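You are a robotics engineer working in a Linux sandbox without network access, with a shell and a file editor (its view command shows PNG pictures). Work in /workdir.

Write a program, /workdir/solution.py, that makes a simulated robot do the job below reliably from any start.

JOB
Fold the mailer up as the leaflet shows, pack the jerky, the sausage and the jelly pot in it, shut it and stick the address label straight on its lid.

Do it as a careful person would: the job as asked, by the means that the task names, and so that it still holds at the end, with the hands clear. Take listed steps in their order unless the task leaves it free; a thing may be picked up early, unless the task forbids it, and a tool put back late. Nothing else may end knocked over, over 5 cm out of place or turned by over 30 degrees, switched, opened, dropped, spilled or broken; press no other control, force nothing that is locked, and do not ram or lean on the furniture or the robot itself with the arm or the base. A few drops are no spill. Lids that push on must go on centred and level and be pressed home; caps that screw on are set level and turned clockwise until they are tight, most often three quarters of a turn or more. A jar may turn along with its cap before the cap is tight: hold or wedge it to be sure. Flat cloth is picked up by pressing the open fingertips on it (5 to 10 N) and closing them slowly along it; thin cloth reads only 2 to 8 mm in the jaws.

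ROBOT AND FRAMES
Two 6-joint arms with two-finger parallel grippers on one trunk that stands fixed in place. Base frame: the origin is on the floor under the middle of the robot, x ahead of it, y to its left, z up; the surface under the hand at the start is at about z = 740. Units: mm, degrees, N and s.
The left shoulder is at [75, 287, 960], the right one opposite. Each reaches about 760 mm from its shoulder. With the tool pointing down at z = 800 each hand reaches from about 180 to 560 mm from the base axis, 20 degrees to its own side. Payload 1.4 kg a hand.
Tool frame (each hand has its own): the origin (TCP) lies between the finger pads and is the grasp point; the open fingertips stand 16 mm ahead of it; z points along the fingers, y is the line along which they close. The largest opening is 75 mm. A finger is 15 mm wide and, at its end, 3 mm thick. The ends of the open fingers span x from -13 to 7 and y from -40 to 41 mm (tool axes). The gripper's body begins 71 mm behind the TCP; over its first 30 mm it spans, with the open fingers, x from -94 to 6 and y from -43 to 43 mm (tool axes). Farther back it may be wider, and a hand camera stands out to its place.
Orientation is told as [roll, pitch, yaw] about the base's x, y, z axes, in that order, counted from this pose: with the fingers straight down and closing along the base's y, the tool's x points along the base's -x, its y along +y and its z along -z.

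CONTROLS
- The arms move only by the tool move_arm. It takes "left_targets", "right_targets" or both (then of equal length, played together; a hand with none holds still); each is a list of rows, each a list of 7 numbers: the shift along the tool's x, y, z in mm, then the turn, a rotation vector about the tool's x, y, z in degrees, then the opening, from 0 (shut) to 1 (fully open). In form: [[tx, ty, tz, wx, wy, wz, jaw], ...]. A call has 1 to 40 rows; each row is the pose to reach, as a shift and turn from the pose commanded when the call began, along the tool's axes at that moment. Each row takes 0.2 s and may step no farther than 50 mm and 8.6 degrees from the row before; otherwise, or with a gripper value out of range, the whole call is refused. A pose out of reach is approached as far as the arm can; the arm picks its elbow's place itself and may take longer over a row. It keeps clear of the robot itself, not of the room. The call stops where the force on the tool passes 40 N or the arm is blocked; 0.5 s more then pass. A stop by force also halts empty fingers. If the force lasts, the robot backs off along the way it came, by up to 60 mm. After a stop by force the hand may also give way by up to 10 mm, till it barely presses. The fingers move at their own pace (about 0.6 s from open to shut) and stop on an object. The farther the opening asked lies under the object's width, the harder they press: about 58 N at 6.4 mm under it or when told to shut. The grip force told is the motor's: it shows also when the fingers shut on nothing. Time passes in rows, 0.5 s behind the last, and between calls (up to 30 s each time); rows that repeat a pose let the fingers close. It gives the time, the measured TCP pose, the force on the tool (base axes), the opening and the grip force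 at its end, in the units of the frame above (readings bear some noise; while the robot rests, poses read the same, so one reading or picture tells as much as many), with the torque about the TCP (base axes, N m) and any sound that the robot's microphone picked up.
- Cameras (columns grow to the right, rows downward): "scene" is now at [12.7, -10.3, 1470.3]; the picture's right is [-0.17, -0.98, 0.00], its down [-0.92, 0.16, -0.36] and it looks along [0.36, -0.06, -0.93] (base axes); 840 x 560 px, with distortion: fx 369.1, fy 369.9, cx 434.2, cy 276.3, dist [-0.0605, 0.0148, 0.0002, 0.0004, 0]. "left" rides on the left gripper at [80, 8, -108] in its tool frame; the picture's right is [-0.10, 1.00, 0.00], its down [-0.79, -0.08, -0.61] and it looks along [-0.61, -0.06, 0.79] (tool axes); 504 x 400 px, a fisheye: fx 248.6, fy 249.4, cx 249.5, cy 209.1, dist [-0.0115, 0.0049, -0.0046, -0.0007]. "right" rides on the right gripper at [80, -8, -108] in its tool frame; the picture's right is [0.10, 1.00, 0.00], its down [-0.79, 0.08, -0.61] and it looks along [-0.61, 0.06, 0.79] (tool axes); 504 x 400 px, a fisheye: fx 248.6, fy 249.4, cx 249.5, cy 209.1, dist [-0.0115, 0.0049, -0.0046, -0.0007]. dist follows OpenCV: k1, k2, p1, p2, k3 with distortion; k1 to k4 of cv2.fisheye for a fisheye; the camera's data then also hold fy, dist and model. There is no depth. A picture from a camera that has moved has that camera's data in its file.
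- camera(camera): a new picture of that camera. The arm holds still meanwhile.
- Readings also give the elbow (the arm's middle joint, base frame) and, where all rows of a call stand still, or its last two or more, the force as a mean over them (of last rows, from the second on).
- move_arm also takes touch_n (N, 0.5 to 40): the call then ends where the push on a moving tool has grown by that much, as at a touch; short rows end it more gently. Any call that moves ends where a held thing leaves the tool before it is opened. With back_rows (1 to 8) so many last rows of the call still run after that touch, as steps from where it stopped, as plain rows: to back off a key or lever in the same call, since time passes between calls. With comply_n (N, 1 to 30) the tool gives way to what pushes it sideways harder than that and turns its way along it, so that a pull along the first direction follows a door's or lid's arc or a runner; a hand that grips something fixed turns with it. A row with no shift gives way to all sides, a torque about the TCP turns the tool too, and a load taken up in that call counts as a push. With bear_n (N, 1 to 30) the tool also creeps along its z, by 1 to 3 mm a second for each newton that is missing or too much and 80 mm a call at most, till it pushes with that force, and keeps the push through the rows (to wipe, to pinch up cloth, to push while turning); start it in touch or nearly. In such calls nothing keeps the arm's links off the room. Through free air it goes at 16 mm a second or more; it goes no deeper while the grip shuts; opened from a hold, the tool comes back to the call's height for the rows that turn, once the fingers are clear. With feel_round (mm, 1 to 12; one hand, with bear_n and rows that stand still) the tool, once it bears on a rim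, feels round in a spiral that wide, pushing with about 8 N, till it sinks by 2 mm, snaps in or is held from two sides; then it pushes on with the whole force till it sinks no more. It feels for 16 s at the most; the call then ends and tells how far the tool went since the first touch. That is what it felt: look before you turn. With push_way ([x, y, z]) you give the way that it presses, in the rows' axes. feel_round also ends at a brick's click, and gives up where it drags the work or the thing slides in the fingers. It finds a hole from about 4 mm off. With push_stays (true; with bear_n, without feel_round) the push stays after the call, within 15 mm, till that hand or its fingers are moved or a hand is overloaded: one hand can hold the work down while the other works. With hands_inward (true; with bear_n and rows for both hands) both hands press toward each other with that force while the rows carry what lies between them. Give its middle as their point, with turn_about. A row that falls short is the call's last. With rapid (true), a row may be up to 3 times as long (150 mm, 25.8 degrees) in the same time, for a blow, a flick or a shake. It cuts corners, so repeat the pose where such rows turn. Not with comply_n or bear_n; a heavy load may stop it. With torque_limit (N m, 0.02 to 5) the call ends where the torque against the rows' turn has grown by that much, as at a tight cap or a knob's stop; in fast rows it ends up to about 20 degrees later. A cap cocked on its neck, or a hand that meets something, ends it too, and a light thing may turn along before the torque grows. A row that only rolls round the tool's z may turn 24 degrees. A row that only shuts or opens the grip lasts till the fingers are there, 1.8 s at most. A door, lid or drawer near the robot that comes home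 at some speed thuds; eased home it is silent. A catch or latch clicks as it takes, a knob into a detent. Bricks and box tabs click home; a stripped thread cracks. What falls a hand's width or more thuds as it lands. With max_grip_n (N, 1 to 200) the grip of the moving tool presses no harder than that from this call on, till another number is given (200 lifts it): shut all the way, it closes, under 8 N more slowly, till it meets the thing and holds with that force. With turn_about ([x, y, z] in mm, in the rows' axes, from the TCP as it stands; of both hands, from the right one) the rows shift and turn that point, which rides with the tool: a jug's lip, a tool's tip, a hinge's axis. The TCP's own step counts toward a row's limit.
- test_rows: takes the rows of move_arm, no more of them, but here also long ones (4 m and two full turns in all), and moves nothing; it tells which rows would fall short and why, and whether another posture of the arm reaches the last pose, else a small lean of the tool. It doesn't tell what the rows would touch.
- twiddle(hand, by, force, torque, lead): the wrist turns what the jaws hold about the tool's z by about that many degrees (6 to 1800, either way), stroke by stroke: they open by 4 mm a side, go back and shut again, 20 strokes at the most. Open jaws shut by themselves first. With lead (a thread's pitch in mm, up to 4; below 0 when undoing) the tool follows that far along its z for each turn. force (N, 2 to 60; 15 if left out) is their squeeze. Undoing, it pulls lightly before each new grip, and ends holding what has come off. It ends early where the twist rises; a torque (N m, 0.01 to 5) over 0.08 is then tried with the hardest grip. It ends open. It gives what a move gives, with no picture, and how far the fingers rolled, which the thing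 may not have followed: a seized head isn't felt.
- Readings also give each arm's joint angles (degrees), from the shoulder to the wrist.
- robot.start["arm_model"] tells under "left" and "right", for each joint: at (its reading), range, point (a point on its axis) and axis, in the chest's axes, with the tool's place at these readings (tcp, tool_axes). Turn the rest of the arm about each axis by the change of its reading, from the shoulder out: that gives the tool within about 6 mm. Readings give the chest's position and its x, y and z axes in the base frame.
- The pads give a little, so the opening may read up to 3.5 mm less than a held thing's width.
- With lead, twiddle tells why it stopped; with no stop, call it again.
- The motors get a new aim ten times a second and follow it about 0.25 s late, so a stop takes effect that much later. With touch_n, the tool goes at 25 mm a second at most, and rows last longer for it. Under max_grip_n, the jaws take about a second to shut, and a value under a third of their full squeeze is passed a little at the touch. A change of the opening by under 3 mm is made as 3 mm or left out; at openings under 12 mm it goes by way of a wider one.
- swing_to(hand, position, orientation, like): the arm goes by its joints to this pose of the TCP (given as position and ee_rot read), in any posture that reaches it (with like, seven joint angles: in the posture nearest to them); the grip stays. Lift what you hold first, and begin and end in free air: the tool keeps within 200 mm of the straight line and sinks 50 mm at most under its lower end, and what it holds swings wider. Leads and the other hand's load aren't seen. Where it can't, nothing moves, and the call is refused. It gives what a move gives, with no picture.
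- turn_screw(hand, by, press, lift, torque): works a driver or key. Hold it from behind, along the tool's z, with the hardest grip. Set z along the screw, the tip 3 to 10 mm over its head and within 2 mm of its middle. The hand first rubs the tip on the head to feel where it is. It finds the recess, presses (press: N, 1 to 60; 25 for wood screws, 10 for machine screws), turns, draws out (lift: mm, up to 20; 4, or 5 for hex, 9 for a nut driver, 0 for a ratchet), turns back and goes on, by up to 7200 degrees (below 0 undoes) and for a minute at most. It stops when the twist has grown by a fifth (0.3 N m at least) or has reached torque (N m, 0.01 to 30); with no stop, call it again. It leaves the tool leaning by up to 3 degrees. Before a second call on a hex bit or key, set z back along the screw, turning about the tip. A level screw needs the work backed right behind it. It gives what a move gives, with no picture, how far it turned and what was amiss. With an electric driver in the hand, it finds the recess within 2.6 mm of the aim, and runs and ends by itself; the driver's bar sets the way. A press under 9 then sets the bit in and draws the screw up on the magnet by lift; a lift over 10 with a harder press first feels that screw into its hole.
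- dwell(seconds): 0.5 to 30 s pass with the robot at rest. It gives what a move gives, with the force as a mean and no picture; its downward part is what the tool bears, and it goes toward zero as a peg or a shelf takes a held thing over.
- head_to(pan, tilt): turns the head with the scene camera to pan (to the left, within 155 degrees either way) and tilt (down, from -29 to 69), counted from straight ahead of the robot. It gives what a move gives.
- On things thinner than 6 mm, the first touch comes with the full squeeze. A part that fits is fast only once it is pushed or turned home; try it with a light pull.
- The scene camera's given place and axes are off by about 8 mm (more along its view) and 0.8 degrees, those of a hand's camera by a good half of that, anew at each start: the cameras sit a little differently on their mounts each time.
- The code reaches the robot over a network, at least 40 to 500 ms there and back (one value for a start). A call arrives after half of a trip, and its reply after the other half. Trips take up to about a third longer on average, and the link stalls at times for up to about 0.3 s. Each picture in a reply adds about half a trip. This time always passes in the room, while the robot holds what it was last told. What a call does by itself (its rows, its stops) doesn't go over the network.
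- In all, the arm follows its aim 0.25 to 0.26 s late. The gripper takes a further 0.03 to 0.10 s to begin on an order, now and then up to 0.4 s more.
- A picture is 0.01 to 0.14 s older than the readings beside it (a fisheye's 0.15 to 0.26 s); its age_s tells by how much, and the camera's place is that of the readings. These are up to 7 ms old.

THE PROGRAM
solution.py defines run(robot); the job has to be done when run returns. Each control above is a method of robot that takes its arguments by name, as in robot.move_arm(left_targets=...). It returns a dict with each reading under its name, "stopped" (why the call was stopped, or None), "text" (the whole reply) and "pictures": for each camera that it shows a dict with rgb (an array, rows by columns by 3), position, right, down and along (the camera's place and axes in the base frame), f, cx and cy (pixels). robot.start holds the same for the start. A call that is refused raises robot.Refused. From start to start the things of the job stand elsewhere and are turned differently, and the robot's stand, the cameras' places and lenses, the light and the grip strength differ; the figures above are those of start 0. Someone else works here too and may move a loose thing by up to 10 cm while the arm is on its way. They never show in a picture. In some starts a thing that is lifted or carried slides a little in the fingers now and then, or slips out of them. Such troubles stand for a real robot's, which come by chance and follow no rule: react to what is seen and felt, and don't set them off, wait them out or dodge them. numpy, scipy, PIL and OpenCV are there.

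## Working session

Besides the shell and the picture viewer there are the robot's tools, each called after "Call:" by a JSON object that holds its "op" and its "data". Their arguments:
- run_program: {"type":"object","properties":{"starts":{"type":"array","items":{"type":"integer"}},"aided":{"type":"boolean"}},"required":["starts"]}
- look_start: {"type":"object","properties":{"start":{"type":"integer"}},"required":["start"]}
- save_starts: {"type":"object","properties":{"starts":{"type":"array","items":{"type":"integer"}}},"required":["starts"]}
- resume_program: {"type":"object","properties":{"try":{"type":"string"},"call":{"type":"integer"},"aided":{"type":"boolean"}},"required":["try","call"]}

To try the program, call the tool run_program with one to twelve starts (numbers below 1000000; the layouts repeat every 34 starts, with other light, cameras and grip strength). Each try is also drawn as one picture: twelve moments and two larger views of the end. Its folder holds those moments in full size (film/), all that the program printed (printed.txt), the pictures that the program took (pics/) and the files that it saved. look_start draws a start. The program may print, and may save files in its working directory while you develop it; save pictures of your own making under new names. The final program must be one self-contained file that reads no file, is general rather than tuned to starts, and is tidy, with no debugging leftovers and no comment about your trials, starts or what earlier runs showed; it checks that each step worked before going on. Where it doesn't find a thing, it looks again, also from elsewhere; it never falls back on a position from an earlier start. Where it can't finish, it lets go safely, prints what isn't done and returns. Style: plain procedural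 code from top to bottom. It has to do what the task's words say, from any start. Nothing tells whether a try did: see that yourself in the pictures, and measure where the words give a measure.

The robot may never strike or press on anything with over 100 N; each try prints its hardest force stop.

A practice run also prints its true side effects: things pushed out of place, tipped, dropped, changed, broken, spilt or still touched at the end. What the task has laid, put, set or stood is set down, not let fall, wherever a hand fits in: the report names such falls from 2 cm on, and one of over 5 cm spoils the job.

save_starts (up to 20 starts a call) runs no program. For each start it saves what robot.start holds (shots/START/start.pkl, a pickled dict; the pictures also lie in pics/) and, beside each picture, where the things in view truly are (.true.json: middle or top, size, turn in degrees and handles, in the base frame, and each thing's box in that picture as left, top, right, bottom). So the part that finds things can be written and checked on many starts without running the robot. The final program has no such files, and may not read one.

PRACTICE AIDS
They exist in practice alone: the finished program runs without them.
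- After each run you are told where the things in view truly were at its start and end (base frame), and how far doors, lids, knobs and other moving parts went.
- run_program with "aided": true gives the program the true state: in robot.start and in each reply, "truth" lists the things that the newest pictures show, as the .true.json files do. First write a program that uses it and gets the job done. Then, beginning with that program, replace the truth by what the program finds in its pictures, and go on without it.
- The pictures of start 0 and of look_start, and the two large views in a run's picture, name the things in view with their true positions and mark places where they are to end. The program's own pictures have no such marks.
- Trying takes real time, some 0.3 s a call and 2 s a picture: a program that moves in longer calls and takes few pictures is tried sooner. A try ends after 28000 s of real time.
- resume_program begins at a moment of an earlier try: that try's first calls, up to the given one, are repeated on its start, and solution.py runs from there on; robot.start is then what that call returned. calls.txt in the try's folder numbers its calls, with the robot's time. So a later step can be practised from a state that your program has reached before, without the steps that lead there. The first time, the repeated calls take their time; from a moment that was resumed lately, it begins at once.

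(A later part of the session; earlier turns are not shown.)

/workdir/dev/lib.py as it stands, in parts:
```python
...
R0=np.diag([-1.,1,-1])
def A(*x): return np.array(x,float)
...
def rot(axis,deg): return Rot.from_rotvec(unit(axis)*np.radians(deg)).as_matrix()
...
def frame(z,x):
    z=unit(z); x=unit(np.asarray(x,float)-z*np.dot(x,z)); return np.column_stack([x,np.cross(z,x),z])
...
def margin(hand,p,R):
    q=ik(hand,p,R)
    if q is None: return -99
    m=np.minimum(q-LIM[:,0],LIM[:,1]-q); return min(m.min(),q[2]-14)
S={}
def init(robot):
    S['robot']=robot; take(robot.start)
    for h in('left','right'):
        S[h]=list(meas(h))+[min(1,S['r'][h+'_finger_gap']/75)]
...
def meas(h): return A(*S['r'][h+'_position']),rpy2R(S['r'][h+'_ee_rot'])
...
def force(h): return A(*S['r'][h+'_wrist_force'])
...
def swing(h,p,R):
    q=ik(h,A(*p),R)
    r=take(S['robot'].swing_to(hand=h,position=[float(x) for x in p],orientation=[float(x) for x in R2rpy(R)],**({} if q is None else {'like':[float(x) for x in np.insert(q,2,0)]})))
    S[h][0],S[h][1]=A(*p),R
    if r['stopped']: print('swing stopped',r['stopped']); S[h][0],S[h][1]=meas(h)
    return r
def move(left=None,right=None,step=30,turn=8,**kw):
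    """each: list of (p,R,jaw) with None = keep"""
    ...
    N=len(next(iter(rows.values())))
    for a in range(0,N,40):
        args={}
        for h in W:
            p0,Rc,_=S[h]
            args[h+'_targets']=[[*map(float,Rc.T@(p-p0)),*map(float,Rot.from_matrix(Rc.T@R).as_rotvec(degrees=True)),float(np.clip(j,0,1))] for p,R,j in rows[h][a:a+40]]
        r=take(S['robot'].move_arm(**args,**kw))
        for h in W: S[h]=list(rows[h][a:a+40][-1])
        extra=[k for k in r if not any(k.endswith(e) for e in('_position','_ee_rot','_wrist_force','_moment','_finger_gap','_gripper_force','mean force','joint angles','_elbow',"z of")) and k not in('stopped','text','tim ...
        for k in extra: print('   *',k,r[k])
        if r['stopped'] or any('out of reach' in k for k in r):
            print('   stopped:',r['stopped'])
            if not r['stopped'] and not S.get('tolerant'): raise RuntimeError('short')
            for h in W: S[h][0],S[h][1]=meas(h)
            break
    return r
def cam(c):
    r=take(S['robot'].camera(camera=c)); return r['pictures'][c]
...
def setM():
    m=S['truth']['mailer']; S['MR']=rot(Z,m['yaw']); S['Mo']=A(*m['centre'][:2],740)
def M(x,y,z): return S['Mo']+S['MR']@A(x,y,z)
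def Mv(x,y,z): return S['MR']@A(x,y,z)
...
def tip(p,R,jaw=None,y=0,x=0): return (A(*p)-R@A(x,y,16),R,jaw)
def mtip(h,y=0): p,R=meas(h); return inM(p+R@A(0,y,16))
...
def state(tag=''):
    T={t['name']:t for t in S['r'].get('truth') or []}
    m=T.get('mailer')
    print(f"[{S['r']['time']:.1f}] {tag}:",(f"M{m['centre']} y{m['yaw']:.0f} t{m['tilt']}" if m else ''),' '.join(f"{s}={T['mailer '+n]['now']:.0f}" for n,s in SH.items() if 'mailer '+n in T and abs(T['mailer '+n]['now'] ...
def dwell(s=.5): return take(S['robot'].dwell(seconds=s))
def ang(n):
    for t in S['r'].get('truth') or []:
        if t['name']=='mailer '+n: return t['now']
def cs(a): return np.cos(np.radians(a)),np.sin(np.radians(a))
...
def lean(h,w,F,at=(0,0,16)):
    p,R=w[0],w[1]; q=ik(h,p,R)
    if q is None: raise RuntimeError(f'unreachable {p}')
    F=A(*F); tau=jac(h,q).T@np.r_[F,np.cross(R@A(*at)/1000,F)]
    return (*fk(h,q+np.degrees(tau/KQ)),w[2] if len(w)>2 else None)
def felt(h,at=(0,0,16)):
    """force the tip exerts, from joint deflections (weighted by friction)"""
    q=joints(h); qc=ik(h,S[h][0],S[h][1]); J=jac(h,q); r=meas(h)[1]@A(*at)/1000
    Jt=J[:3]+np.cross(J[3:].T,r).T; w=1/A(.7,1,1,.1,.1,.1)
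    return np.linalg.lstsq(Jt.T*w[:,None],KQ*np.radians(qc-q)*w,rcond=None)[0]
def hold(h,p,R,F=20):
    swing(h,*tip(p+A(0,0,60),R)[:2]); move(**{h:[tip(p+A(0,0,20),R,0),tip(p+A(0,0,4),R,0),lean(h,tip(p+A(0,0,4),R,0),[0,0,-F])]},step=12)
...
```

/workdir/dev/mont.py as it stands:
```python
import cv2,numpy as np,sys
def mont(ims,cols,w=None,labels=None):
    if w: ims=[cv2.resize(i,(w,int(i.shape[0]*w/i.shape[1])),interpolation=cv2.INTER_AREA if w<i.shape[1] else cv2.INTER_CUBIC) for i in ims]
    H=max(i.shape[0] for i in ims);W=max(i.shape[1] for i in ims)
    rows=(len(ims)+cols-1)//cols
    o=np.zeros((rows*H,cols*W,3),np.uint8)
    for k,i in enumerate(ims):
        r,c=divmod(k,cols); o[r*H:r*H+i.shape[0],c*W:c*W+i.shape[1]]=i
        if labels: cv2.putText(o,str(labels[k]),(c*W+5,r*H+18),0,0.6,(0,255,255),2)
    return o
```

Call:
{"op": "run_program", "data": {"starts": [4], "aided": true}}

```text
start 4: the program ran to its end; ended at 220 s after 125 calls; force stops 1, the hardest at 40 N; side effects: parcel box is still touched; picture: runs/024_start4/film.png
truly, at the start (base frame, mm): mailer middle [367.0, 103.0, 741.0], turned -165.0 degrees; jerky middle [301.0, 339.0, 750.0], turned 35.0 degrees; mailer inside top [368.0, 99.0, 743.0], turned -165.0 degrees; sausage middle [457.0, 437.0, 758.0], turned 39.0 degrees; jelly pot middle [333.0, 439.0, 759.0], turned 72.0 degrees; address label middle [386.0, -324.0, 815.0], turned -109.0 degrees; label feeder middle [425.0, -337.0, 777.0], turned -109.0 degrees; mailer front wall middle [343.0, 195.0, 741.0], turned to 0.0 degrees (shut 90.0, open 0.0); mailer left front ear middle [465.0, 226.0, 741.0], turned to -0.0 degrees (shut 90.0, open 0.0); mailer right front ear middle [223.0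, 163.0, 741.0], turned to -0.0 degrees (shut 90.0, open 0.0); mailer tuck flap middle [438.0, -169.0, 741.0], turned to -0.0 degrees (shut 90.0, open 0.0); mailer right lid wing middle [304.0, -111.0, 741.0], turned to 0.0 degrees (shut 90.0, open 0.0); mailer left outer wall middle [499.0, 137.0, 741.0], turned to 0.0 degrees (shut 90.0, open 0.0); mailer right outer wall middle [236.0, 69.0, 741.0], turned to -0.0 degrees (shut 90.0, open 0.0); mailer left wall top middle [535.0, 146.0, 741.0], turned to 0.0 degrees (shut 90.0, open 0.0); mailer right wall top middle [200.0, 59.0, 741.0], turned to -0.0 degrees (shut 90.0, open 0.0)
truly, at the end (base frame, mm): mailer middle [375.0, 60.0, 741.0], turned -165.0 degrees; jerky middle [301.0, 339.0, 750.0], turned 35.0 degrees; mailer inside top [376.0, 56.0, 743.0], turned -165.0 degrees; sausage middle [457.0, 437.0, 758.0], turned 39.0 degrees; jelly pot middle [333.0, 439.0, 759.0], turned 72.0 degrees; address label middle [386.0, -324.0, 815.0], turned -109.0 degrees; mailer left outer wall middle [506.0, 95.0, 741.0], turned to -0.0 degrees (shut 90.0, open 0.0); mailer back wall middle [400.0, -33.0, 741.0], turned to -0.0 degrees (shut 90.0, open 0.0); mailer left back ear middle [520.0, 0.0, 742.0], turned to 0.0 degrees (shut 90.0, open 0.0); mailer left wall top middle [543.0, 104.0, 742.0], turned to 0.0 degrees (shut 90.0, open 0.0); mailer front wall middle [351.0, 153.0, 742.0], turned to 0.9 degrees (shut 90.0, open 0.0); mailer left front ear middle [472.0, 183.0, 742.0], turned to 0.6 degrees (shut 90.0, open 0.0); mailer left inner wall middle [579.0, 114.0, 742.0], turned to -0.0 degrees (shut 90.0, open 0.0); mailer lid middle [424.0, -124.0, 741.0], turned to 0.0 degrees (shut 90.0, open 0.0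); mailer left lid wing middle [535.0, -95.0, 742.0], turned to 0.0 degrees (shut 90.0, open 0.0); mailer right outer wall middle [244.0, 26.0, 742.0], turned to 0.0 degrees (shut 90.0, open 0.0)
truly, parts that move: mailer front wall turns from 90 (shut) to 0 (open) degrees: 0 at the start, 0 to 10.1 on the way, 0.9 at the end; mailer left front ear turns from 90 (shut) to 0 (open) degrees: -0 at the start, -0 to 0.6 on the way, 0.6 at the end; mailer right front ear turns from 90 (shut) to 0 (open) degrees: -0 at the start, -0 to 0.4 on the way, 0.4 at the end; mailer tuck flap turns from 90 (shut) to 0 (open) degrees: -0 at the start, -0 to -0 on the way, -0 at the end; mailer right lid wing turns from 90 (shut) to 0 (open) degrees: 0 at the start, 0 to 0 on the way, 0 at the end; mailer left outer wall turns from 90 (shut) to 0 (open) degrees: 0 at the start, 0 to 0.2 on the way, -0 at the end; mailer right outer wall turns from 90 (shut) to 0 (open) degrees: -0 at the start, -0 to -0 on the way, 0 at the end; mailer left wall top turns from 90 (shut) to 0 (open) degrees: 0 at the start, -0.1 to 0 on the way, 0 at the end
2.6(0,2) 6.0(0,5) 0.0(11,23) 0.0(11,27)
t0=-8 N=2.8 rate=6 lean=8 yaw=10 gap=-0.0 u0=4.9 z0=-1.0: 1.9(-1,1) 1.1(10,17) 1.1(9,20) 1.1(11,28)
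   * stops so far 1, the hardest at 40 N
   * stopped in row 4 (right hand) the force on the tool passed its limit at 40 N (the readings are from after the stop); the commanded pose is now the measured one
   stopped: stopped in row 4 (right hand): the force on the tool passed its limit at 40 N (the readings are from after the stop); the commanded pose is now the measured one
t0=-8 N=2.8 rate=6 lean=8 yaw=10 gap=1.0 u0=4.6 z0=-1.0: 3.1(-0,2) 9.6(-0,6) 10.1(0,7) 0.0(-0,12)
   * stops so far 1, the hardest at 40 N
   * stops so far 1, the hardest at 40 N
   * stops so far 1, the hardest at 40 N
   * stops so far 1, the hardest at 40 N
   * stops so far 1, the hardest at 40 N
   * stops so far 1, the hardest at 40 N
   * stops so far 1, the hardest at 40 N
   * stops so far 1, the hardest at 40 N
   * stops so far 1, the hardest at 40 N
t0=-8 N=2.8 rate=6 lean=-8 yaw=-10 gap=-0.0 u0=6.5 z0=-1.0: 1.2(2,1) 1.1(12,17) 1.1(12,20) 1.1(13,28)
   * stops so far 1, the hardest at 40 N
   * stops so far 1, the hardest at 40 N
   * stops so far 1, the hardest at 40 N
   * stops so far 1, the hardest at 40 N
   * stops so far 1, the hardest at 40 N
   * stops so far 1, the hardest at 40 N
   * stops so far 1, the hardest at 40 N
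   * stops so far 1, the hardest at 40 N
t0=-8 N=2.8 rate=6 lean=-8 yaw=-10 gap=1.1 u0=10.1 z0=-1.5: 1.8(2,1) 4.4(2,9) 4.7(2,12) 5.7(4,19)
   * stops so far 1, the hardest at 40 N
   * stops so far 1, the hardest at 40 N
   * stops so far 1, the hardest at 40 N
   * stops so far 1, the hardest at 40 N
   * stops so far 1, the hardest at 40 N
   * stops so far 1, the hardest at 40 N
   * stops so far 1, the hardest at 40 N
   * stops so far 1, the hardest at 40 N
   * stops so far 1, the hardest at 40 N
t0=-8 N=4.5 rate=6 lean=0 yaw=0 gap=-0.0 u0=15.2 z0=-1.2: 1.3(25,10) 1.3(16,21) 1.3(15,22) 1.3(16,29)
   * stops so far 1, the hardest at 40 N
   * stops so far 1, the hardest at 40 N
   * stops so far 1, the hardest at 40 N
   * stops so far 1, the hardest at 40 N
   * stops so far 1, the hardest at 40 N
   * stops so far 1, the hardest at 40 N
   * stops so far 1, the hardest at 40 N
   * stops so far 1, the hardest at 40 N
t0=-8 N=4.5 rate=6 lean=0 yaw=0 gap=1.3 u0=30.5 z0=-1.3: 0.9(26,10) 0.9(17,20) 0.9(15,22) 0.9(15,30)
   * stops so far 1, the hardest at 40 N
[220.1] : M[375.0, 60.0, 741.0] y-165 t0 F=1
```

```bash
cd /workdir; grep -v '\*' runs/024_start4/printed.txt | cut -c1-150; sed -i "s/'stopped','text','time'/'stops so far','stopped','text','time'/" dev/lib.py; python3 dev/v.py -f -n 6 -w 480
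```

```text
t0=0 N=2.8 rate=6 lean=0 yaw=0 gap=-0.0 u0=4.3 z0=-2.0: 0.3(8,5) 0.3(10,15) 0.3(11,20) 0.3(12,28)
t0=0 N=2.8 rate=6 lean=0 yaw=0 gap=0.2 u0=4.1 z0=-2.1: 2.1(-0,2) 1.1(10,16) 1.1(10,18) 1.1(11,27)
t0=-8 N=2.8 rate=6 lean=0 yaw=0 gap=-0.0 u0=4.7 z0=-1.5: 1.8(-0,1) 1.1(11,16) 1.1(9,19) 1.1(11,28)
t0=-8 N=2.8 rate=6 lean=0 yaw=0 gap=1.2 u0=3.9 z0=-1.1: 2.8(0,1) 9.3(0,6) 10.1(0,8) 0.1(9,25)
t0=-8 N=2.8 rate=12 lean=0 yaw=0 gap=0.0 u0=4.5 z0=-1.5: 1.0(13,11) 1.0(9,14) 1.0(11,20) 1.0(11,27)
t0=-8 N=2.8 rate=12 lean=0 yaw=0 gap=1.0 u0=3.9 z0=-1.6: 6.4(-0,4) 8.3(0,4) -0.0(4,14) -0.0(10,26)
t0=-8 N=2.8 rate=3 lean=0 yaw=0 gap=0.0 u0=4.7 z0=-1.5: 1.4(-0,2) 1.1(14,12) 1.1(12,24) 1.1(12,27)
t0=-8 N=2.8 rate=3 lean=0 yaw=0 gap=1.1 u0=4.0 z0=-1.5: 2.6(0,2) 6.0(0,5) 0.0(11,23) 0.0(11,27)
t0=-8 N=2.8 rate=6 lean=8 yaw=10 gap=-0.0 u0=4.9 z0=-1.0: 1.9(-1,1) 1.1(10,17) 1.1(9,20) 1.1(11,28)
   stopped: stopped in row 4 (right hand): the force on the tool passed its limit at 40 N (the readings are from after the stop); the commanded pose i
t0=-8 N=2.8 rate=6 lean=8 yaw=10 gap=1.0 u0=4.6 z0=-1.0: 3.1(-0,2) 9.6(-0,6) 10.1(0,7) 0.0(-0,12)
t0=-8 N=2.8 rate=6 lean=-8 yaw=-10 gap=-0.0 u0=6.5 z0=-1.0: 1.2(2,1) 1.1(12,17) 1.1(12,20) 1.1(13,28)
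t0=-8 N=2.8 rate=6 lean=-8 yaw=-10 gap=1.1 u0=10.1 z0=-1.5: 1.8(2,1) 4.4(2,9) 4.7(2,12) 5.7(4,19)
t0=-8 N=4.5 rate=6 lean=0 yaw=0 gap=-0.0 u0=15.2 z0=-1.2: 1.3(25,10) 1.3(16,21) 1.3(15,22) 1.3(16,29)
t0=-8 N=4.5 rate=6 lean=0 yaw=0 gap=1.3 u0=30.5 z0=-1.3: 0.9(26,10) 0.9(17,20) 0.9(15,22) 0.9(15,30)
[220.1] : M[375.0, 60.0, 741.0] y-165 t0 F=1
/workdir/runs/024_start4 000s 0113s 0231s 0349s 0466s 0584s 0698s 07117s 08139s 09164s 10195s 11220s
```

View /workdir/dev/a.png

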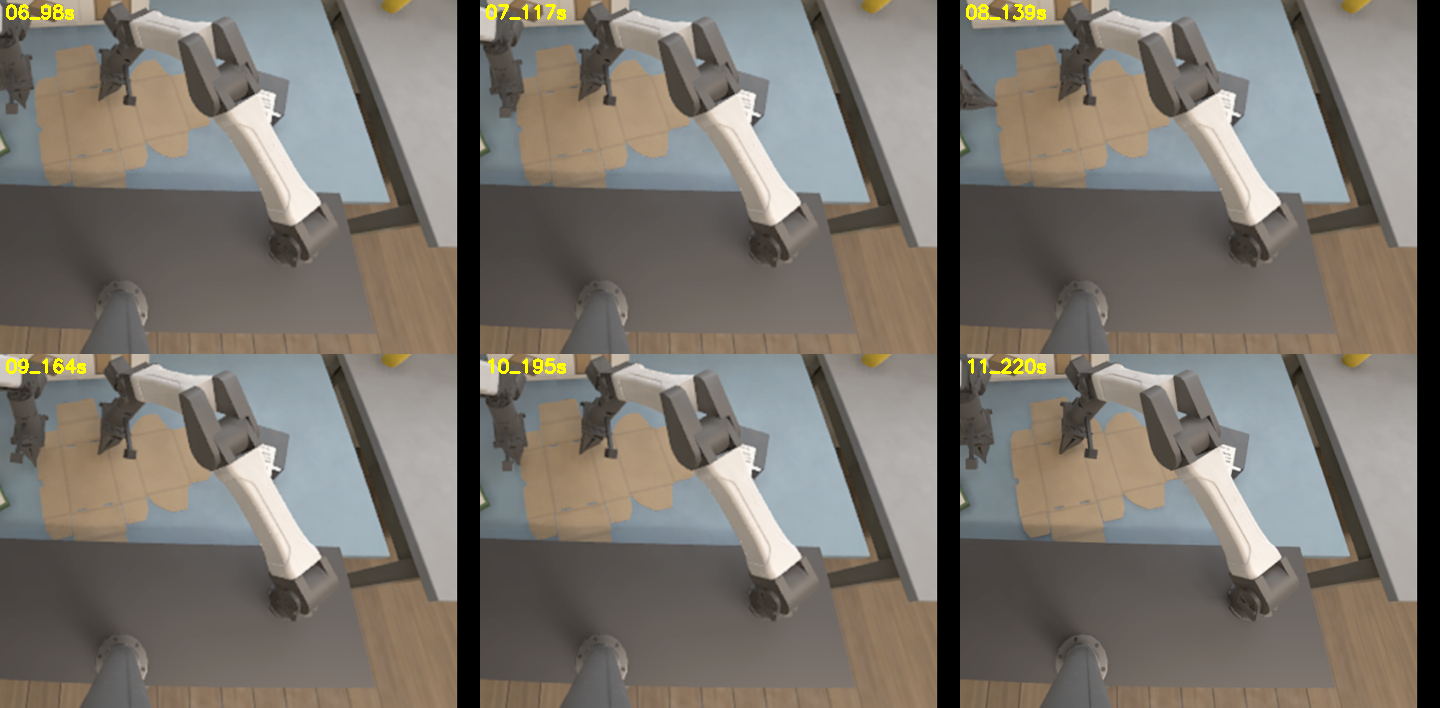

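```bash
cd /workdir
cat > dev/peel.py <<'E'
from lib import *
def trial(h,e,d,r,name,t0=-8,N=2.8,N2=4.5,kf=.45,pk=4.5,first=False,full=False,x=0):
    s=np.cross(Z,d)
    sx=max([s,-s],key=lambda x:margin(h,*tip(e,frame(-Z+d,x))[:2]))
    Rb=frame(-Z,sx); sg=np.sign(Rb[:,1]@d)
    Rt=lambda t:rot(np.cross(-Z,d),t)@Rb
    T=lambda u,z,t=t0:tip(e+d*u+Z*z,Rt(t),0,y=3*sg,x=x)
    L=lambda u,z,fu,fz,t=t0:lean(h,T(u,z,t),d*fu+Z*fz)
    def mt(): p=meas(h)[0]+meas(h)[1]@A(x,3*sg,16)-e; return A(p@d,p[2])
    if first: swing(h,*T(-18,70)[:2])
    move(**{h:[T(-18,35),T(15,35),T(15,8),L(15,2,0,-4),T(15,20),T(-18,20)]},step=15)
    move(**{h:[T(-14,15),T(-14,3),L(-14,0,0,-3)]},step=10); z0=mt()[1]
    move(**{h:L(0,z0,1.5,-1)},step=4); u0=mt()[0]
    move(**{h:[L(u0,z0,N,-1),L(u0,z0+3,N,2.5),L(u0,z0+4,N,2.5)]},step=3); a1=ang(name)
    move(**{h:[L(u0-12,z0+6,0,0),L(u0-10,z0,0,-2),L(u0,z0,1.5,-1.5),L(u0,z0,N,-1)]},step=4); a0=ang(name); u0=mt()[0]
    out=[]
    def P(a,t,n):
        c,s=cs(a); ft=min(kf*a,pk)-max(0,a-20)*.06+1
        return L(u0+r-r*c,z0+r*s,n*c+ft*s,ft*c-n*s,t)
    for w in ([(1,0,N),(2,10,N),(3,20,N)],[(4,30,N),(6,40,N2),(8,45,N2)],[(12,45,N2),(16,45,N2)],[(22,45,N2*.7),(30,45,N2*.5)] if full else []):
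        if w: move(**{h:[P(*k) for k in w]},step=4); out.append(f'{ang(name)}({mt()[0]-u0:.0f},{mt()[1]-z0:.0f})')
    print(f't0={t0} N={N},{N2} a1={a1} gap={a0} u0={u0:.1f} z0={z0:.1f}:',*out,force('right'))
    if ang(name)<5:
        move(**{h:[T(-15,35,45),T(-18,35)]},step=20); return False
    for top in (45,70,90,110,130,150,170):
        Q=lambda a,t=45:T(u0+r-52*cs(a)[0]-2*cs(a)[1],z0+1.5+52*cs(a)[1]-2*cs(a)[0],t)
        move(**{h:[Q(a) for a in np.arange(30,top,15)]+[lean(h,Q(top),3*(d*cs(top)[1]+Z*cs(top)[0]))]},step=12); pk=ang(name); f=felt(h); m=mt()
        move(**{h:[Q(a) for a in np.arange(top-15,5,-15)]+[Q(5)]},step=12)
        print(top,pk,'->',ang(name),A(f@d,f[2]),m-A(u0+r,z0),mt()-A(u0+r,z0))
    return True
E
cat > solution.py <<'E'
import sys; sys.path.insert(0,'/workdir/dev')
from peel import *
def run(robot):
    init(robot); S['tolerant']=1
    swing('right',[300,-400,1000],R0)
    swing('left',[300,400,1000],R0)
    cam('scene'); setM()
    R=frame(Mv(0,-.8,-1),[-1,0,0]); p=M(-50,35,0)
    hold('right',p,R); print(force('right'))
    move(right=lean('right',tip(p+4*Z,R,0),-20*Z+Mv(0,-2.5,0))); print(force('right'))
    a=('left',M(-60,-130,0),Mv(0,1,0),68,'front wall')
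    trial(*a,first=True,full=True) or trial(*a,full=True,N2=3.5) or trial(*a,full=True,N2=6)
    state()
E
```

```text
(no output)
```

Call:
{"op": "run_program", "data": {"starts": [4], "aided": true}}

```text
start 4: the program ran to its end; ended at 77 s after 30 calls; force stops 0; side effects: parcel box is still touched; picture: runs/025_start4/film.png
truly, at the start (base frame, mm): mailer middle [367.0, 103.0, 741.0], turned -165.0 degrees; jerky middle [301.0, 339.0, 750.0], turned 35.0 degrees; mailer inside top [368.0, 99.0, 743.0], turned -165.0 degrees; sausage middle [457.0, 437.0, 758.0], turned 39.0 degrees; jelly pot middle [333.0, 439.0, 759.0], turned 72.0 degrees; address label middle [386.0, -324.0, 815.0], turned -109.0 degrees; label feeder middle [425.0, -337.0, 777.0], turned -109.0 degrees; mailer front wall middle [343.0, 195.0, 741.0], turned to 0.0 degrees (shut 90.0, open 0.0); mailer left front ear middle [465.0, 226.0, 741.0], turned to -0.0 degrees (shut 90.0, open 0.0); mailer right front ear middle [223.0, 163.0, 741.0], turned to -0.0 degrees (shut 90.0, open 0.0); mailer tuck flap middle [438.0, -169.0, 741.0], turned to -0.0 degrees (shut 90.0, open 0.0); mailer right lid wing middle [304.0, -111.0, 741.0], turned to 0.0 degrees (shut 90.0, open 0.0); mailer left outer wall middle [499.0, 137.0, 741.0], turned to 0.0 degrees (shut 90.0, open 0.0); mailer right outer wall middle [236.0, 69.0, 741.0], turned to -0.0 degrees (shut 90.0, open 0.0); mailer left wall top middle [535.0, 146.0, 741.0], turned to 0.0 degrees (shut 90.0, open 0.0); mailer right wall top middle [200.0, 59.0, 741.0], turned to -0.0 degrees (shut 90.0, open 0.0)
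truly, at the end (base frame, mm): mailer middle [368.0, 102.0, 741.0], turned -166.0 degrees; jerky middle [301.0, 339.0, 750.0], turned 35.0 degrees; mailer inside top [369.0, 99.0, 743.0], turned -166.0 degrees; sausage middle [457.0, 437.0, 758.0], turned 39.0 degrees; jelly pot middle [333.0, 439.0, 759.0], turned 72.0 degrees; address label middle [386.0, -324.0, 815.0], turned -109.0 degrees; mailer back wall middle [392.0, 9.0, 741.0], turned to 0.0 degrees (shut 90.0, open 0.0); mailer front wall middle [351.0, 169.0, 775.0], turned to 77.2 degrees (shut 90.0, open 0.0); mailer left front ear middle [472.0, 202.0, 773.0], turned to -4.9 degrees (shut 90.0, open 0.0); mailer left back ear middle [513.0, 41.0, 742.0], turned to 0.0 degrees (shut 90.0, open 0.0); mailer left outer wall middle [499.0, 136.0, 742.0], turned to 0.0 degrees (shut 90.0, open 0.0); mailer left wall top middle [536.0, 145.0, 742.0], turned to -0.0 degrees (shut 90.0, open 0.0); mailer lid middle [415.0, -82.0, 741.0], turned to -0.0 degrees (shut 90.0, open 0.0); mailer left lid wing middle [527.0, -54.0, 742.0], turned to 0.0 degrees (shut 90.0, open 0.0); mailer left inner wall middle [572.0, 154.0, 742.0], turned to -0.0 degrees (shut 90.0, open 0.0); mailer right back ear middle [270.0, -20.0, 742.0], turned to 0.0 degrees (shut 90.0, open 0.0)
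truly, parts that move: mailer front wall turns from 90 (shut) to 0 (open) degrees: 0 at the start, 0 to 143.3 on the way, 77.2 at the end; mailer left front ear turns from 90 (shut) to 0 (open) degrees: -0 at the start, -17.4 to -0 on the way, -4.9 at the end; mailer right front ear turns from 90 (shut) to 0 (open) degrees: -0 at the start, -0 to -0 on the way, -0 at the end; mailer tuck flap turns from 90 (shut) to 0 (open) degrees: -0 at the start, -0 to -0 on the way, -0 at the end; mailer right lid wing turns from 90 (shut) to 0 (open) degrees: 0 at the start, 0 to 0 on the way, 0 at the end; mailer left outer wall turns from 90 (shut) to 0 (open) degrees: 0 at the start, 0 to 0.3 on the way, 0 at the end; mailer right outer wall turns from 90 (shut) to 0 (open) degrees: -0 at the start, -0 to -0 on the way, -0 at the end; mailer left wall top turns from 90 (shut) to 0 (open) degrees: 0 at the start, 0 to 0 on the way, -0 at the end
[ 2.7  1.1 19.7]
[-2.9 -5.4 19.6]
t0=-8 N=2.8,4.5 a1=2.1 gap=1.1 u0=3.8 z0=-1.7: 4.9(0,3) 14.4(3,13) 16.9(4,20) 27.8(10,34) [-0.6 -2.3 20. ]
45 31.2 -> 12.4 [ 9.1 -0.6] [-55.7  30.5] [-60.6   1. ]
70 59.6 -> 27.3 [5.2 0.8] [-26.   44.6] [-52.8   3.9]
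90 76.8 -> 36.4 [4.2 1. ] [-8.6 45.8] [-51.8   4.2]
110 97.0 -> 47.2 [ 5.  -0.7] [ 8.7 46.2] [-51.9   4.4]
130 117.5 -> 58.5 [ 5.1 -2.8] [24.9 39.7] [-52.4   5.1]
150 136.1 -> 69.2 [ 4.9 -5.1] [39.7 32.4] [-52.3   3.5]
170 143.3 -> 77.2 [  9.2 -11.2] [44.6 27.4] [-53.2   4.8]
[76.7] : M[368.0, 102.0, 741.0] y-166 t0 F=77 lfe=-5
```

```bash
cd /workdir; python3 dev/v.py -f -n 6 -w 480 --crop 150,60,470,330; cat runs/025_start4/calls.txt | tail -4
```

```text
/workdir/runs/025_start4 000s 012s 0213s 0318s 0424s 0531s 0643s 0750s 0858s 0967s 1077s 1177s
27 62.2 s move_arm
28 66.6 s move_arm
29 71.7 s move_arm
30 76.7 s move_arm
```

View /workdir/dev/a.png

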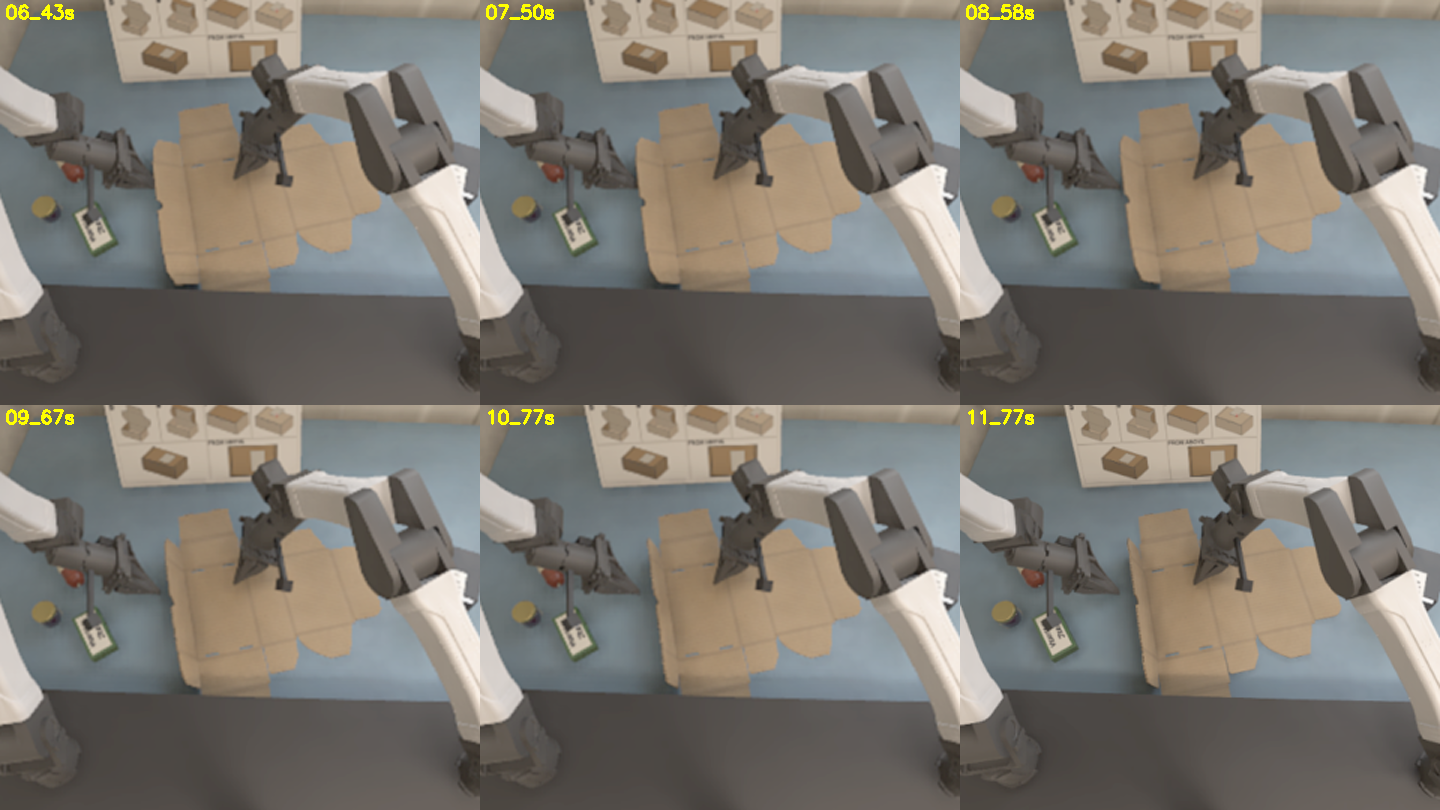

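```bash
cd /workdir; cat > solution.py <<'E'
import sys; sys.path.insert(0,'/workdir/dev')
from peel import *
def run(robot):
    init(robot); S['tolerant']=1
    cam('scene'); setM(); cam('right'); state()
    R=meas('right')[1]; p=M(-50,35,0)
    move(right=lean('right',tip(p+4*Z,R,0),-20*Z+Mv(0,-2.5,0)))
    h='left'; R=meas(h)[1]
    Q=lambda a,x,r=55:tip(M(x,-61.5-r*cs(a)[0]-4*cs(a)[1]+3,r*cs(a)[1]-4*cs(a)[0]),R,0)
    for x in (-60,30):
        move(left=[Q(a,x) for a in (20,60,90,120)],step=12); cam('scene'); state('120')
        for a in (135,145,155,170,185):
            move(left=lean(h,Q(a,x),3*Mv(0,cs(a)[1],cs(a)[0])),step=6); state(f'{a} {S["MR"].T@felt(h)} {mtip(h)}')
        cam('right'); cam('scene'); state()
        move(left=[Q(a,x) for a in (150,120,90,60,20)],step=12); state('back')
E
```

```text
(no output)
```

Call:
{"op": "resume_program", "data": {"try": "runs/025_start4", "call": 30, "aided": true}}

```text
start 4: the program ran to its end; ended at 107 s after 23 calls; force stops 0; side effects: parcel box is still touched; picture: runs/026_start4/film.png
truly, at the start (base frame, mm): mailer middle [367.0, 103.0, 741.0], turned -165.0 degrees; jerky middle [301.0, 339.0, 750.0], turned 35.0 degrees; mailer inside top [368.0, 99.0, 743.0], turned -165.0 degrees; sausage middle [457.0, 437.0, 758.0], turned 39.0 degrees; jelly pot middle [333.0, 439.0, 759.0], turned 72.0 degrees; address label middle [386.0, -324.0, 815.0], turned -109.0 degrees; label feeder middle [425.0, -337.0, 777.0], turned -109.0 degrees; mailer front wall middle [343.0, 195.0, 741.0], turned to 0.0 degrees (shut 90.0, open 0.0); mailer left front ear middle [465.0, 226.0, 741.0], turned to -0.0 degrees (shut 90.0, open 0.0); mailer right front ear middle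 [223.0, 163.0, 741.0], turned to -0.0 degrees (shut 90.0, open 0.0); mailer tuck flap middle [438.0, -169.0, 741.0], turned to -0.0 degrees (shut 90.0, open 0.0); mailer right lid wing middle [304.0, -111.0, 741.0], turned to 0.0 degrees (shut 90.0, open 0.0); mailer left outer wall middle [499.0, 137.0, 741.0], turned to 0.0 degrees (shut 90.0, open 0.0); mailer right outer wall middle [236.0, 69.0, 741.0], turned to -0.0 degrees (shut 90.0, open 0.0); mailer left wall top middle [535.0, 146.0, 741.0], turned to 0.0 degrees (shut 90.0, open 0.0); mailer right wall top middle [200.0, 59.0, 741.0], turned to -0.0 degrees (shut 90.0, open 0.0)
truly, at the end (base frame, mm): mailer middle [367.0, 101.0, 741.0], turned -166.0 degrees; jerky middle [301.0, 339.0, 750.0], turned 35.0 degrees; mailer inside top [368.0, 97.0, 743.0], turned -166.0 degrees; sausage middle [457.0, 437.0, 758.0], turned 39.0 degrees; jelly pot middle [333.0, 439.0, 759.0], turned 72.0 degrees; address label middle [386.0, -324.0, 815.0], turned -109.0 degrees; mailer back wall middle [391.0, 8.0, 742.0], turned to 0.0 degrees (shut 90.0, open 0.0); mailer front wall middle [352.0, 160.0, 776.0], turned to 91.0 degrees (shut 90.0, open 0.0); mailer left back ear middle [512.0, 41.0, 742.0], turned to 0.0 degrees (shut 90.0, open 0.0); mailer right front ear middle [232.0, 146.0, 775.0], turned to -36.2 degrees (shut 90.0, open 0.0); mailer left outer wall middle [498.0, 135.0, 742.0], turned to 0.1 degrees (shut 90.0, open 0.0); mailer left wall top middle [535.0, 144.0, 742.0], turned to -0.0 degrees (shut 90.0, open 0.0); mailer left front ear middle [464.0, 206.0, 775.0], turned to -36.2 degrees (shut 90.0, open 0.0); mailer lid middle [415.0, -83.0, 742.0], turned to -0.0 degrees (shut 90.0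, open 0.0); mailer left lid wing middle [527.0, -55.0, 742.0], turned to 0.0 degrees (shut 90.0, open 0.0); mailer right outer wall middle [236.0, 67.0, 742.0], turned to 0.1 degrees (shut 90.0, open 0.0)
truly, parts that move: mailer front wall turns from 90 (shut) to 0 (open) degrees: 0 at the start, 0 to 160.3 on the way, 91 at the end; mailer left front ear turns from 90 (shut) to 0 (open) degrees: -0 at the start, -74.6 to -0 on the way, -36.2 at the end; mailer right front ear turns from 90 (shut) to 0 (open) degrees: -0 at the start, -74.6 to -0 on the way, -36.2 at the end; mailer tuck flap turns from 90 (shut) to 0 (open) degrees: -0 at the start, -0 to -0 on the way, -0 at the end; mailer right lid wing turns from 90 (shut) to 0 (open) degrees: 0 at the start, 0 to 0 on the way, 0 at the end; mailer left outer wall turns from 90 (shut) to 0 (open) degrees: 0 at the start, 0 to 0.3 on the way, 0.1 at the end; mailer right outer wall turns from 90 (shut) to 0 (open) degrees: -0 at the start, -0 to 0.1 on the way, 0.1 at the end; mailer left wall top turns from 90 (shut) to 0 (open) degrees: 0 at the start, 0 to 0 on the way, -0 at the end
[76.7] : M[368.0, 102.0, 741.0] y-166 t0 F=77 lfe=-5
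   * stopped in row 4 (right hand) the arm was blocked; the commanded pose is now the measured one
   stopped: stopped in row 4 (right hand): the arm was blocked; the commanded pose is now the measured one
[81.8] 120: M[367.0, 103.0, 742.0] y-166 t0 F=111 lfe=-5
[83.4] 135 [ 0.4  2.4 -2. ] [-60.4 -24.2  40.2]: M[367.0, 103.0, 741.0] y-166 t0 F=128 lfe=-5
[84.4] 145 [ 0.1  2.7 -2.9] [-60.4 -18.   34.5]: M[367.0, 103.0, 741.0] y-166 t0 F=136 lfe=-5
[85.4] 155 [-0.5  5.2 -5.9] [-60.2 -14.6  31.4]: M[367.0, 103.0, 741.0] y-166 t0 F=140 lfe=-12
[86.7] 170 [ -0.9   8.1 -10.2] [-60.4 -11.1  26.7]: M[367.0, 102.0, 741.0] y-166 t0 F=146 lfe=-23
[87.9] 185 [ -1.4  10.2 -14. ] [-60.1  -8.6  21.9]: M[367.0, 102.0, 741.0] y-166 t0 F=150 lfe=-38
[87.9] : M[367.0, 102.0, 741.0] y-166 t0 F=150 lfe=-38
[92.4] back: M[367.0, 102.0, 741.0] y-166 t0 F=86 lfe=-21
[96.6] 120: M[367.0, 102.0, 741.0] y-166 t0 F=112 lfe=-21 rfe=-21
[98.0] 135 [-0.   2.  -2.2] [ 30.9 -22.5  40.7]: M[367.0, 102.0, 741.0] y-166 t0 F=129 lfe=-21 rfe=-21
[99.1] 145 [ 0.1  0.8 -2.2] [ 30.9 -15.6  34.6]: M[367.0, 102.0, 741.0] y-166 t0 F=138 lfe=-21 rfe=-21
[100.1] 155 [-0.1  3.9 -5.5] [ 30.8 -10.9  29.2]: M[367.0, 102.0, 741.0] y-166 t0 F=145 lfe=-25 rfe=-25
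[101.3] 170 [ -0.2   8.8 -11.5] [30.8 -7.1 23.4]: M[367.0, 101.0, 741.0] y-166 t0 F=151 lfe=-43 rfe=-43
[102.6] 185 [ -0.1   8.6 -13.4] [31.2 -3.  14.4]: M[367.0, 101.0, 741.0] y-166 t0 F=160 lfe=-74 rfe=-74
[102.6] : M[367.0, 101.0, 741.0] y-166 t0 F=160 lfe=-74 rfe=-74
[107.0] back: M[367.0, 101.0, 741.0] y-166 t0 F=91 lfe=-36 rfe=-36
```

```bash
cd /workdir
cat > dev/act.py <<'E'
from lib import *
OTHER={'left':'right','right':'left'}; SIDE={'left':1,'right':-1}
def mv(h,w,**k): return move(**{h:w},**k)
def tilted(d,t,x): return frame(-Z*cs(t)[0]+d*cs(t)[1],x)
def mtipw(h,at=(0,0,16)): p,R=meas(h); return p+R@A(*at)
def park(h): swing(h,[300,400*SIDE[h],1000],R0)
def press(h,p,R,F=20,bias=A(0,0,0)):
    swing(h,*tip(p+A(0,0,110),R)[:2]); mv(h,[tip(p+A(0,0,25),R,0)],step=25)
    mv(h,[tip(p+A(0,0,4),R,0),lean(h,tip(p+A(0,0,4),R,0),[0,0,-4])],step=8)
    q=mtipw(h); q[:2]=p[:2]
    mv(h,lean(h,tip(q,R,0),-F*Z+bias),step=12); S['hold',h]=(q,R)
def release(h,up=110):
    q,R=S['hold',h]; mv(h,[tip(q+3*Z,R),tip(q+up*Z,R)],step=20)
def lift_edge(h,e,d,r,prime,peak,apeak,N=2.8,t0=-8):
    """returns T(u,z,tilt) with u measured from the hinge"""
    s=np.cross(Z,d); sx=s if s[0]<0 else -s
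    sg=np.sign(frame(-Z,sx)[:,1]@d); at=A(0,3*sg,16)
    T=lambda u,z,t=t0:tip(e+d*u+Z*z,tilted(d,t,sx),0,y=3*sg)
    L=lambda u,z,fu,fz,t=t0:lean(h,T(u,z,t),d*fu+Z*fz)
    def mt(): p=mtipw(h,at)-e; return A(p@d,p[2])
    swing(h,*T(-18,90)[:2])
    mv(h,[T(-18,15)],step=25); mv(h,[T(-16,3),L(-16,0,0,-3)],step=8); z0=mt()[1]
    mv(h,L(6,z0,1.5,-1),step=4); u0=mt()[0]
    mv(h,[L(u0,z0,N,-1),L(u0,z0+prime-1,N,2.2),L(u0,z0+prime,N,2.2)],step=3); state('prime')
    mv(h,[L(u0-12,z0+prime+2,0,0)],step=10)
    mv(h,[L(u0-10,z0,0,-2),L(u0,z0,1.5,-1.5),L(u0,z0,N,-1)],step=4); u0=mt()[0]
    print('u0,z0',u0,z0,{t['name'][7:]:t['now'] for t in S['r'].get('truth',[]) if 0.2<t.get('now',0)<5})
    def P(a,t,n):
        c,s=cs(a); ft=peak*min(a/apeak,1)+1
        return L(u0+r-r*c,z0+r*s,n*c+ft*s,ft*c-n*s,t)
    mv(h,[P(1,0,N),P(2,10,N),P(3,20,N),P(4,30,N),P(6,40,N),P(8,45,N)],step=5); state('8')
    mv(h,[P(12,45,N),P(16,45,N*.8),P(22,45,N*.6)],step=8); state('22')
    return lambda a,rr,t=45:T(u0+r-rr*cs(a)[0]-2*cs(a)[1],z0+1.5+rr*cs(a)[1]-2*cs(a)[0],t)
def fold_wall(side):
    """side=+1 back, -1 front"""
    d=Mv(0,-side,0); h='left' if d[1]<0 else 'right'; o=OTHER[h]
    x=25*np.sign(Mv(1,0,0)[0])*-1 if side<0 else 0
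    s=np.cross(Z,d); sx=s if s[0]<0 else -s
    press(o,M(x,-28*side,0),frame(-Z,sx),bias=-2.5*d)
    if side>0:
        Q=lift_edge(h,M(x,313,0),d,251,35,1.3,20)
        mv(h,[Q(32,240),Q(45,225),Q(60,170),Q(75,100),Q(85,55)],step=20); state('85')
    else:
        Q=lift_edge(h,M(x,-130,0),d,68,4,4.5,10)
        mv(h,[Q(32,66),Q(45,58),Q(60,55),Q(75,55),Q(85,55)],step=8); state('85')
    mv(h,[Q(100,55),Q(115,55),Q(130,55)],step=10); state('130')
    mv(h,lean(h,Q(148,55),14*(d*cs(150)[1]+Z*cs(150)[0])),step=8); state(f'top {felt(h)}'); cam('scene'); dwell(2)
    mv(h,[Q(130,55),Q(105,55),Q(75,55),Q(25,55),Q(8,130)],step=15); state('rest')
    if side>0: mv(h,Q(25,260),step=25)
    else: mv(h,Q(40,160),step=25)
    release(o); cam('scene'); state('released')
E
cat > solution.py <<'E'
import sys; sys.path.insert(0,'/workdir/dev')
from act import *
def run(robot):
    init(robot); S['tolerant']=1
    park('left');park('right')
    cam('scene'); setM()
    fold_wall(1); park('left');park('right'); cam('scene'); setM(); state()
    fold_wall(-1); park('left');park('right'); cam('scene'); setM(); state()
E
```

```text
(no output)
```

Call:
{"op": "run_program", "data": {"starts": [4], "aided": true}}

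```text
start 4: the program ran to its end; ended at 92 s after 53 calls; force stops 0; side effects: none; picture: runs/027_start4/film.png
truly, at the start (base frame, mm): mailer middle [367.0, 103.0, 741.0], turned -165.0 degrees; jerky middle [301.0, 339.0, 750.0], turned 35.0 degrees; mailer inside top [368.0, 99.0, 743.0], turned -165.0 degrees; sausage middle [457.0, 437.0, 758.0], turned 39.0 degrees; jelly pot middle [333.0, 439.0, 759.0], turned 72.0 degrees; address label middle [386.0, -324.0, 815.0], turned -109.0 degrees; label feeder middle [425.0, -337.0, 777.0], turned -109.0 degrees; mailer front wall middle [343.0, 195.0, 741.0], turned to 0.0 degrees (shut 90.0, open 0.0); mailer left front ear middle [465.0, 226.0, 741.0], turned to -0.0 degrees (shut 90.0, open 0.0); mailer right front ear middle [223.0, 163.0, 741.0], turned to -0.0 degrees (shut 90.0, open 0.0); mailer tuck flap middle [438.0, -169.0, 741.0], turned to -0.0 degrees (shut 90.0, open 0.0); mailer right lid wing middle [304.0, -111.0, 741.0], turned to 0.0 degrees (shut 90.0, open 0.0); mailer left outer wall middle [499.0, 137.0, 741.0], turned to 0.0 degrees (shut 90.0, open 0.0); mailer right outer wall middle [236.0, 69.0, 741.0], turned to -0.0 degrees (shut 90.0, open 0.0); mailer left wall top middle [535.0, 146.0, 741.0], turned to 0.0 degrees (shut 90.0, open 0.0); mailer right wall top middle [200.0, 59.0, 741.0], turned to -0.0 degrees (shut 90.0, open 0.0)
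truly, at the end (base frame, mm): mailer middle [361.0, 91.0, 741.0], turned -163.0 degrees; jerky middle [301.0, 339.0, 750.0], turned 35.0 degrees; mailer inside top [362.0, 88.0, 743.0], turned -163.0 degrees; sausage middle [457.0, 437.0, 758.0], turned 39.0 degrees; jelly pot middle [333.0, 439.0, 759.0], turned 72.0 degrees; address label middle [386.0, -324.0, 815.0], turned -109.0 degrees; label feeder middle [425.0, -337.0, 777.0], turned -109.0 degrees; mailer front wall middle [332.0, 183.0, 742.0], turned to 0.7 degrees (shut 90.0, open 0.0); mailer left front ear middle [452.0, 219.0, 742.0], turned to 0.0 degrees (shut 90.0, open 0.0); mailer tuck flap middle [373.0, 52.0, 910.0], turned to -48.0 degrees (shut 90.0, open 0.0); mailer right front ear middle [213.0, 145.0, 742.0], turned to 0.0 degrees (shut 90.0, open 0.0); mailer left outer wall middle [490.0, 131.0, 742.0], turned to 0.0 degrees (shut 90.0, open 0.0); mailer lid middle [382.0, 20.0, 834.0], turned to 88.0 degrees (shut 90.0, open 0.0); mailer right lid wing middle [272.0, -14.0, 834.0], turned to -1.2 degrees (shut 90.0, open 0.0); mailer left wall top middle [526.0, 142.0, 742.0], turned to 0.0 degrees (shut 90.0, open 0.0); mailer left lid wing middle [493.0, 54.0, 834.0], turned to -1.2 degrees (shut 90.0, open 0.0)
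truly, parts that move: mailer front wall turns from 90 (shut) to 0 (open) degrees: 0 at the start, 0 to 0.8 on the way, 0.7 at the end; mailer left front ear turns from 90 (shut) to 0 (open) degrees: -0 at the start, -0 to -0 on the way, 0 at the end; mailer right front ear turns from 90 (shut) to 0 (open) degrees: -0 at the start, -0 to -0 on the way, 0 at the end; mailer tuck flap turns from 90 (shut) to 0 (open) degrees: -0 at the start, -108.2 to 3.3 on the way, -48 at the end; mailer right lid wing turns from 90 (shut) to 0 (open) degrees: 0 at the start, -14.4 to 0 on the way, -1.2 at the end; mailer left outer wall turns from 90 (shut) to 0 (open) degrees: 0 at the start, 0 to 0.1 on the way, 0 at the end; mailer right outer wall turns from 90 (shut) to 0 (open) degrees: -0 at the start, -0 to 0.1 on the way, 0 at the end; mailer left wall top turns from 90 (shut) to 0 (open) degrees: 0 at the start, 0 to 0 on the way, 0 at the end
[17.7] prime: M[367.0, 103.0, 741.0] y-165 t0 B=4 lid=4 tf=1
u0,z0 0.507502318742067 -0.1603859854849361 {'tuck flap': 0.9}
[26.4] 8: M[368.0, 103.0, 741.0] y-165 t0 B=4 lid=6 tf=2
[29.4] 22: M[367.0, 103.0, 741.0] y-165 t0 B=13 lid=11 tf=3
[33.2] 85: M[367.0, 103.0, 741.0] y-165 t0 B=7 lid=131 tf=1
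[35.0] 130: M[368.0, 108.0, 741.0] y-167 t0 B=8 lid=138 lw=-4 rw=-4 tf=-16
[37.2] top [ -1.6   8.1 -13.9]: M[368.0, 108.0, 741.0] y-167 t0 B=41 lid=140 lw=-11 rw=-11 tf=-107
[44.5] rest: M[368.0, 108.0, 741.0] y-167 t0 B=14 lid=83 lw=-1 rw=-1 tf=-60
[48.5] released: M[368.0, 108.0, 741.0] y-167 t0 B=14 lid=83 rw=-1 tf=-60
[51.4] : M[368.0, 108.0, 741.0] y-167 t0 rw=-1 tf=-60
   * left hand out of reach, approached as far as the arm can row 6 (row 6: the arm would meet the other arm; short by 4.0 mm and 0.0 degrees)
   stopped: None
   * left hand out of reach, approached as far as the arm can row 2 (row 2: the arm would meet the other arm; short by 5.0 mm and 1.0 degrees)
   stopped: None
[64.2] prime: M[361.0, 107.0, 741.0] y-164 t0 B=74 lid=138 lw=-8 rw=-8 tf=-48
   * left hand out of reach, approached as far as the arm can row 9 (row 9: the arm would meet the other arm; short by 6.0 mm and 1.0 degrees)
   stopped: None
u0,z0 2.3001800371283436 -1.2590131087706595 {}
[70.7] 8: M[362.0, 105.0, 741.0] y-164 t0 F=1 B=74 lid=138 lw=-7 rw=-7 tf=-48
[72.0] 22: M[362.0, 105.0, 741.0] y-164 t0 F=1 B=74 lid=138 lw=-7 rw=-7 tf=-48
[74.6] 85: M[362.0, 105.0, 741.0] y-164 t0 F=1 B=74 lid=138 lw=-7 rw=-7 tf=-48
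[76.4] 130: M[362.0, 105.0, 741.0] y-164 t0 F=1 B=74 lid=138 lw=-7 rw=-7 tf=-48
[78.1] top [-2.5  6.5  3.9]: M[362.0, 105.0, 741.0] y-164 t0 F=1 B=74 lid=138 lw=-7 rw=-7 tf=-48
[84.9] rest: M[362.0, 105.0, 741.0] y-164 t0 F=1 B=74 lid=138 lw=-7 rw=-7 tf=-48
[89.1] released: M[361.0, 91.0, 741.0] y-163 t0 F=1 B=49 lid=101 lw=-1 rw=-1 tf=-48
[92.1] : M[361.0, 91.0, 741.0] y-163 t0 F=1 lid=88 lw=-1 rw=-1 tf=-48
```

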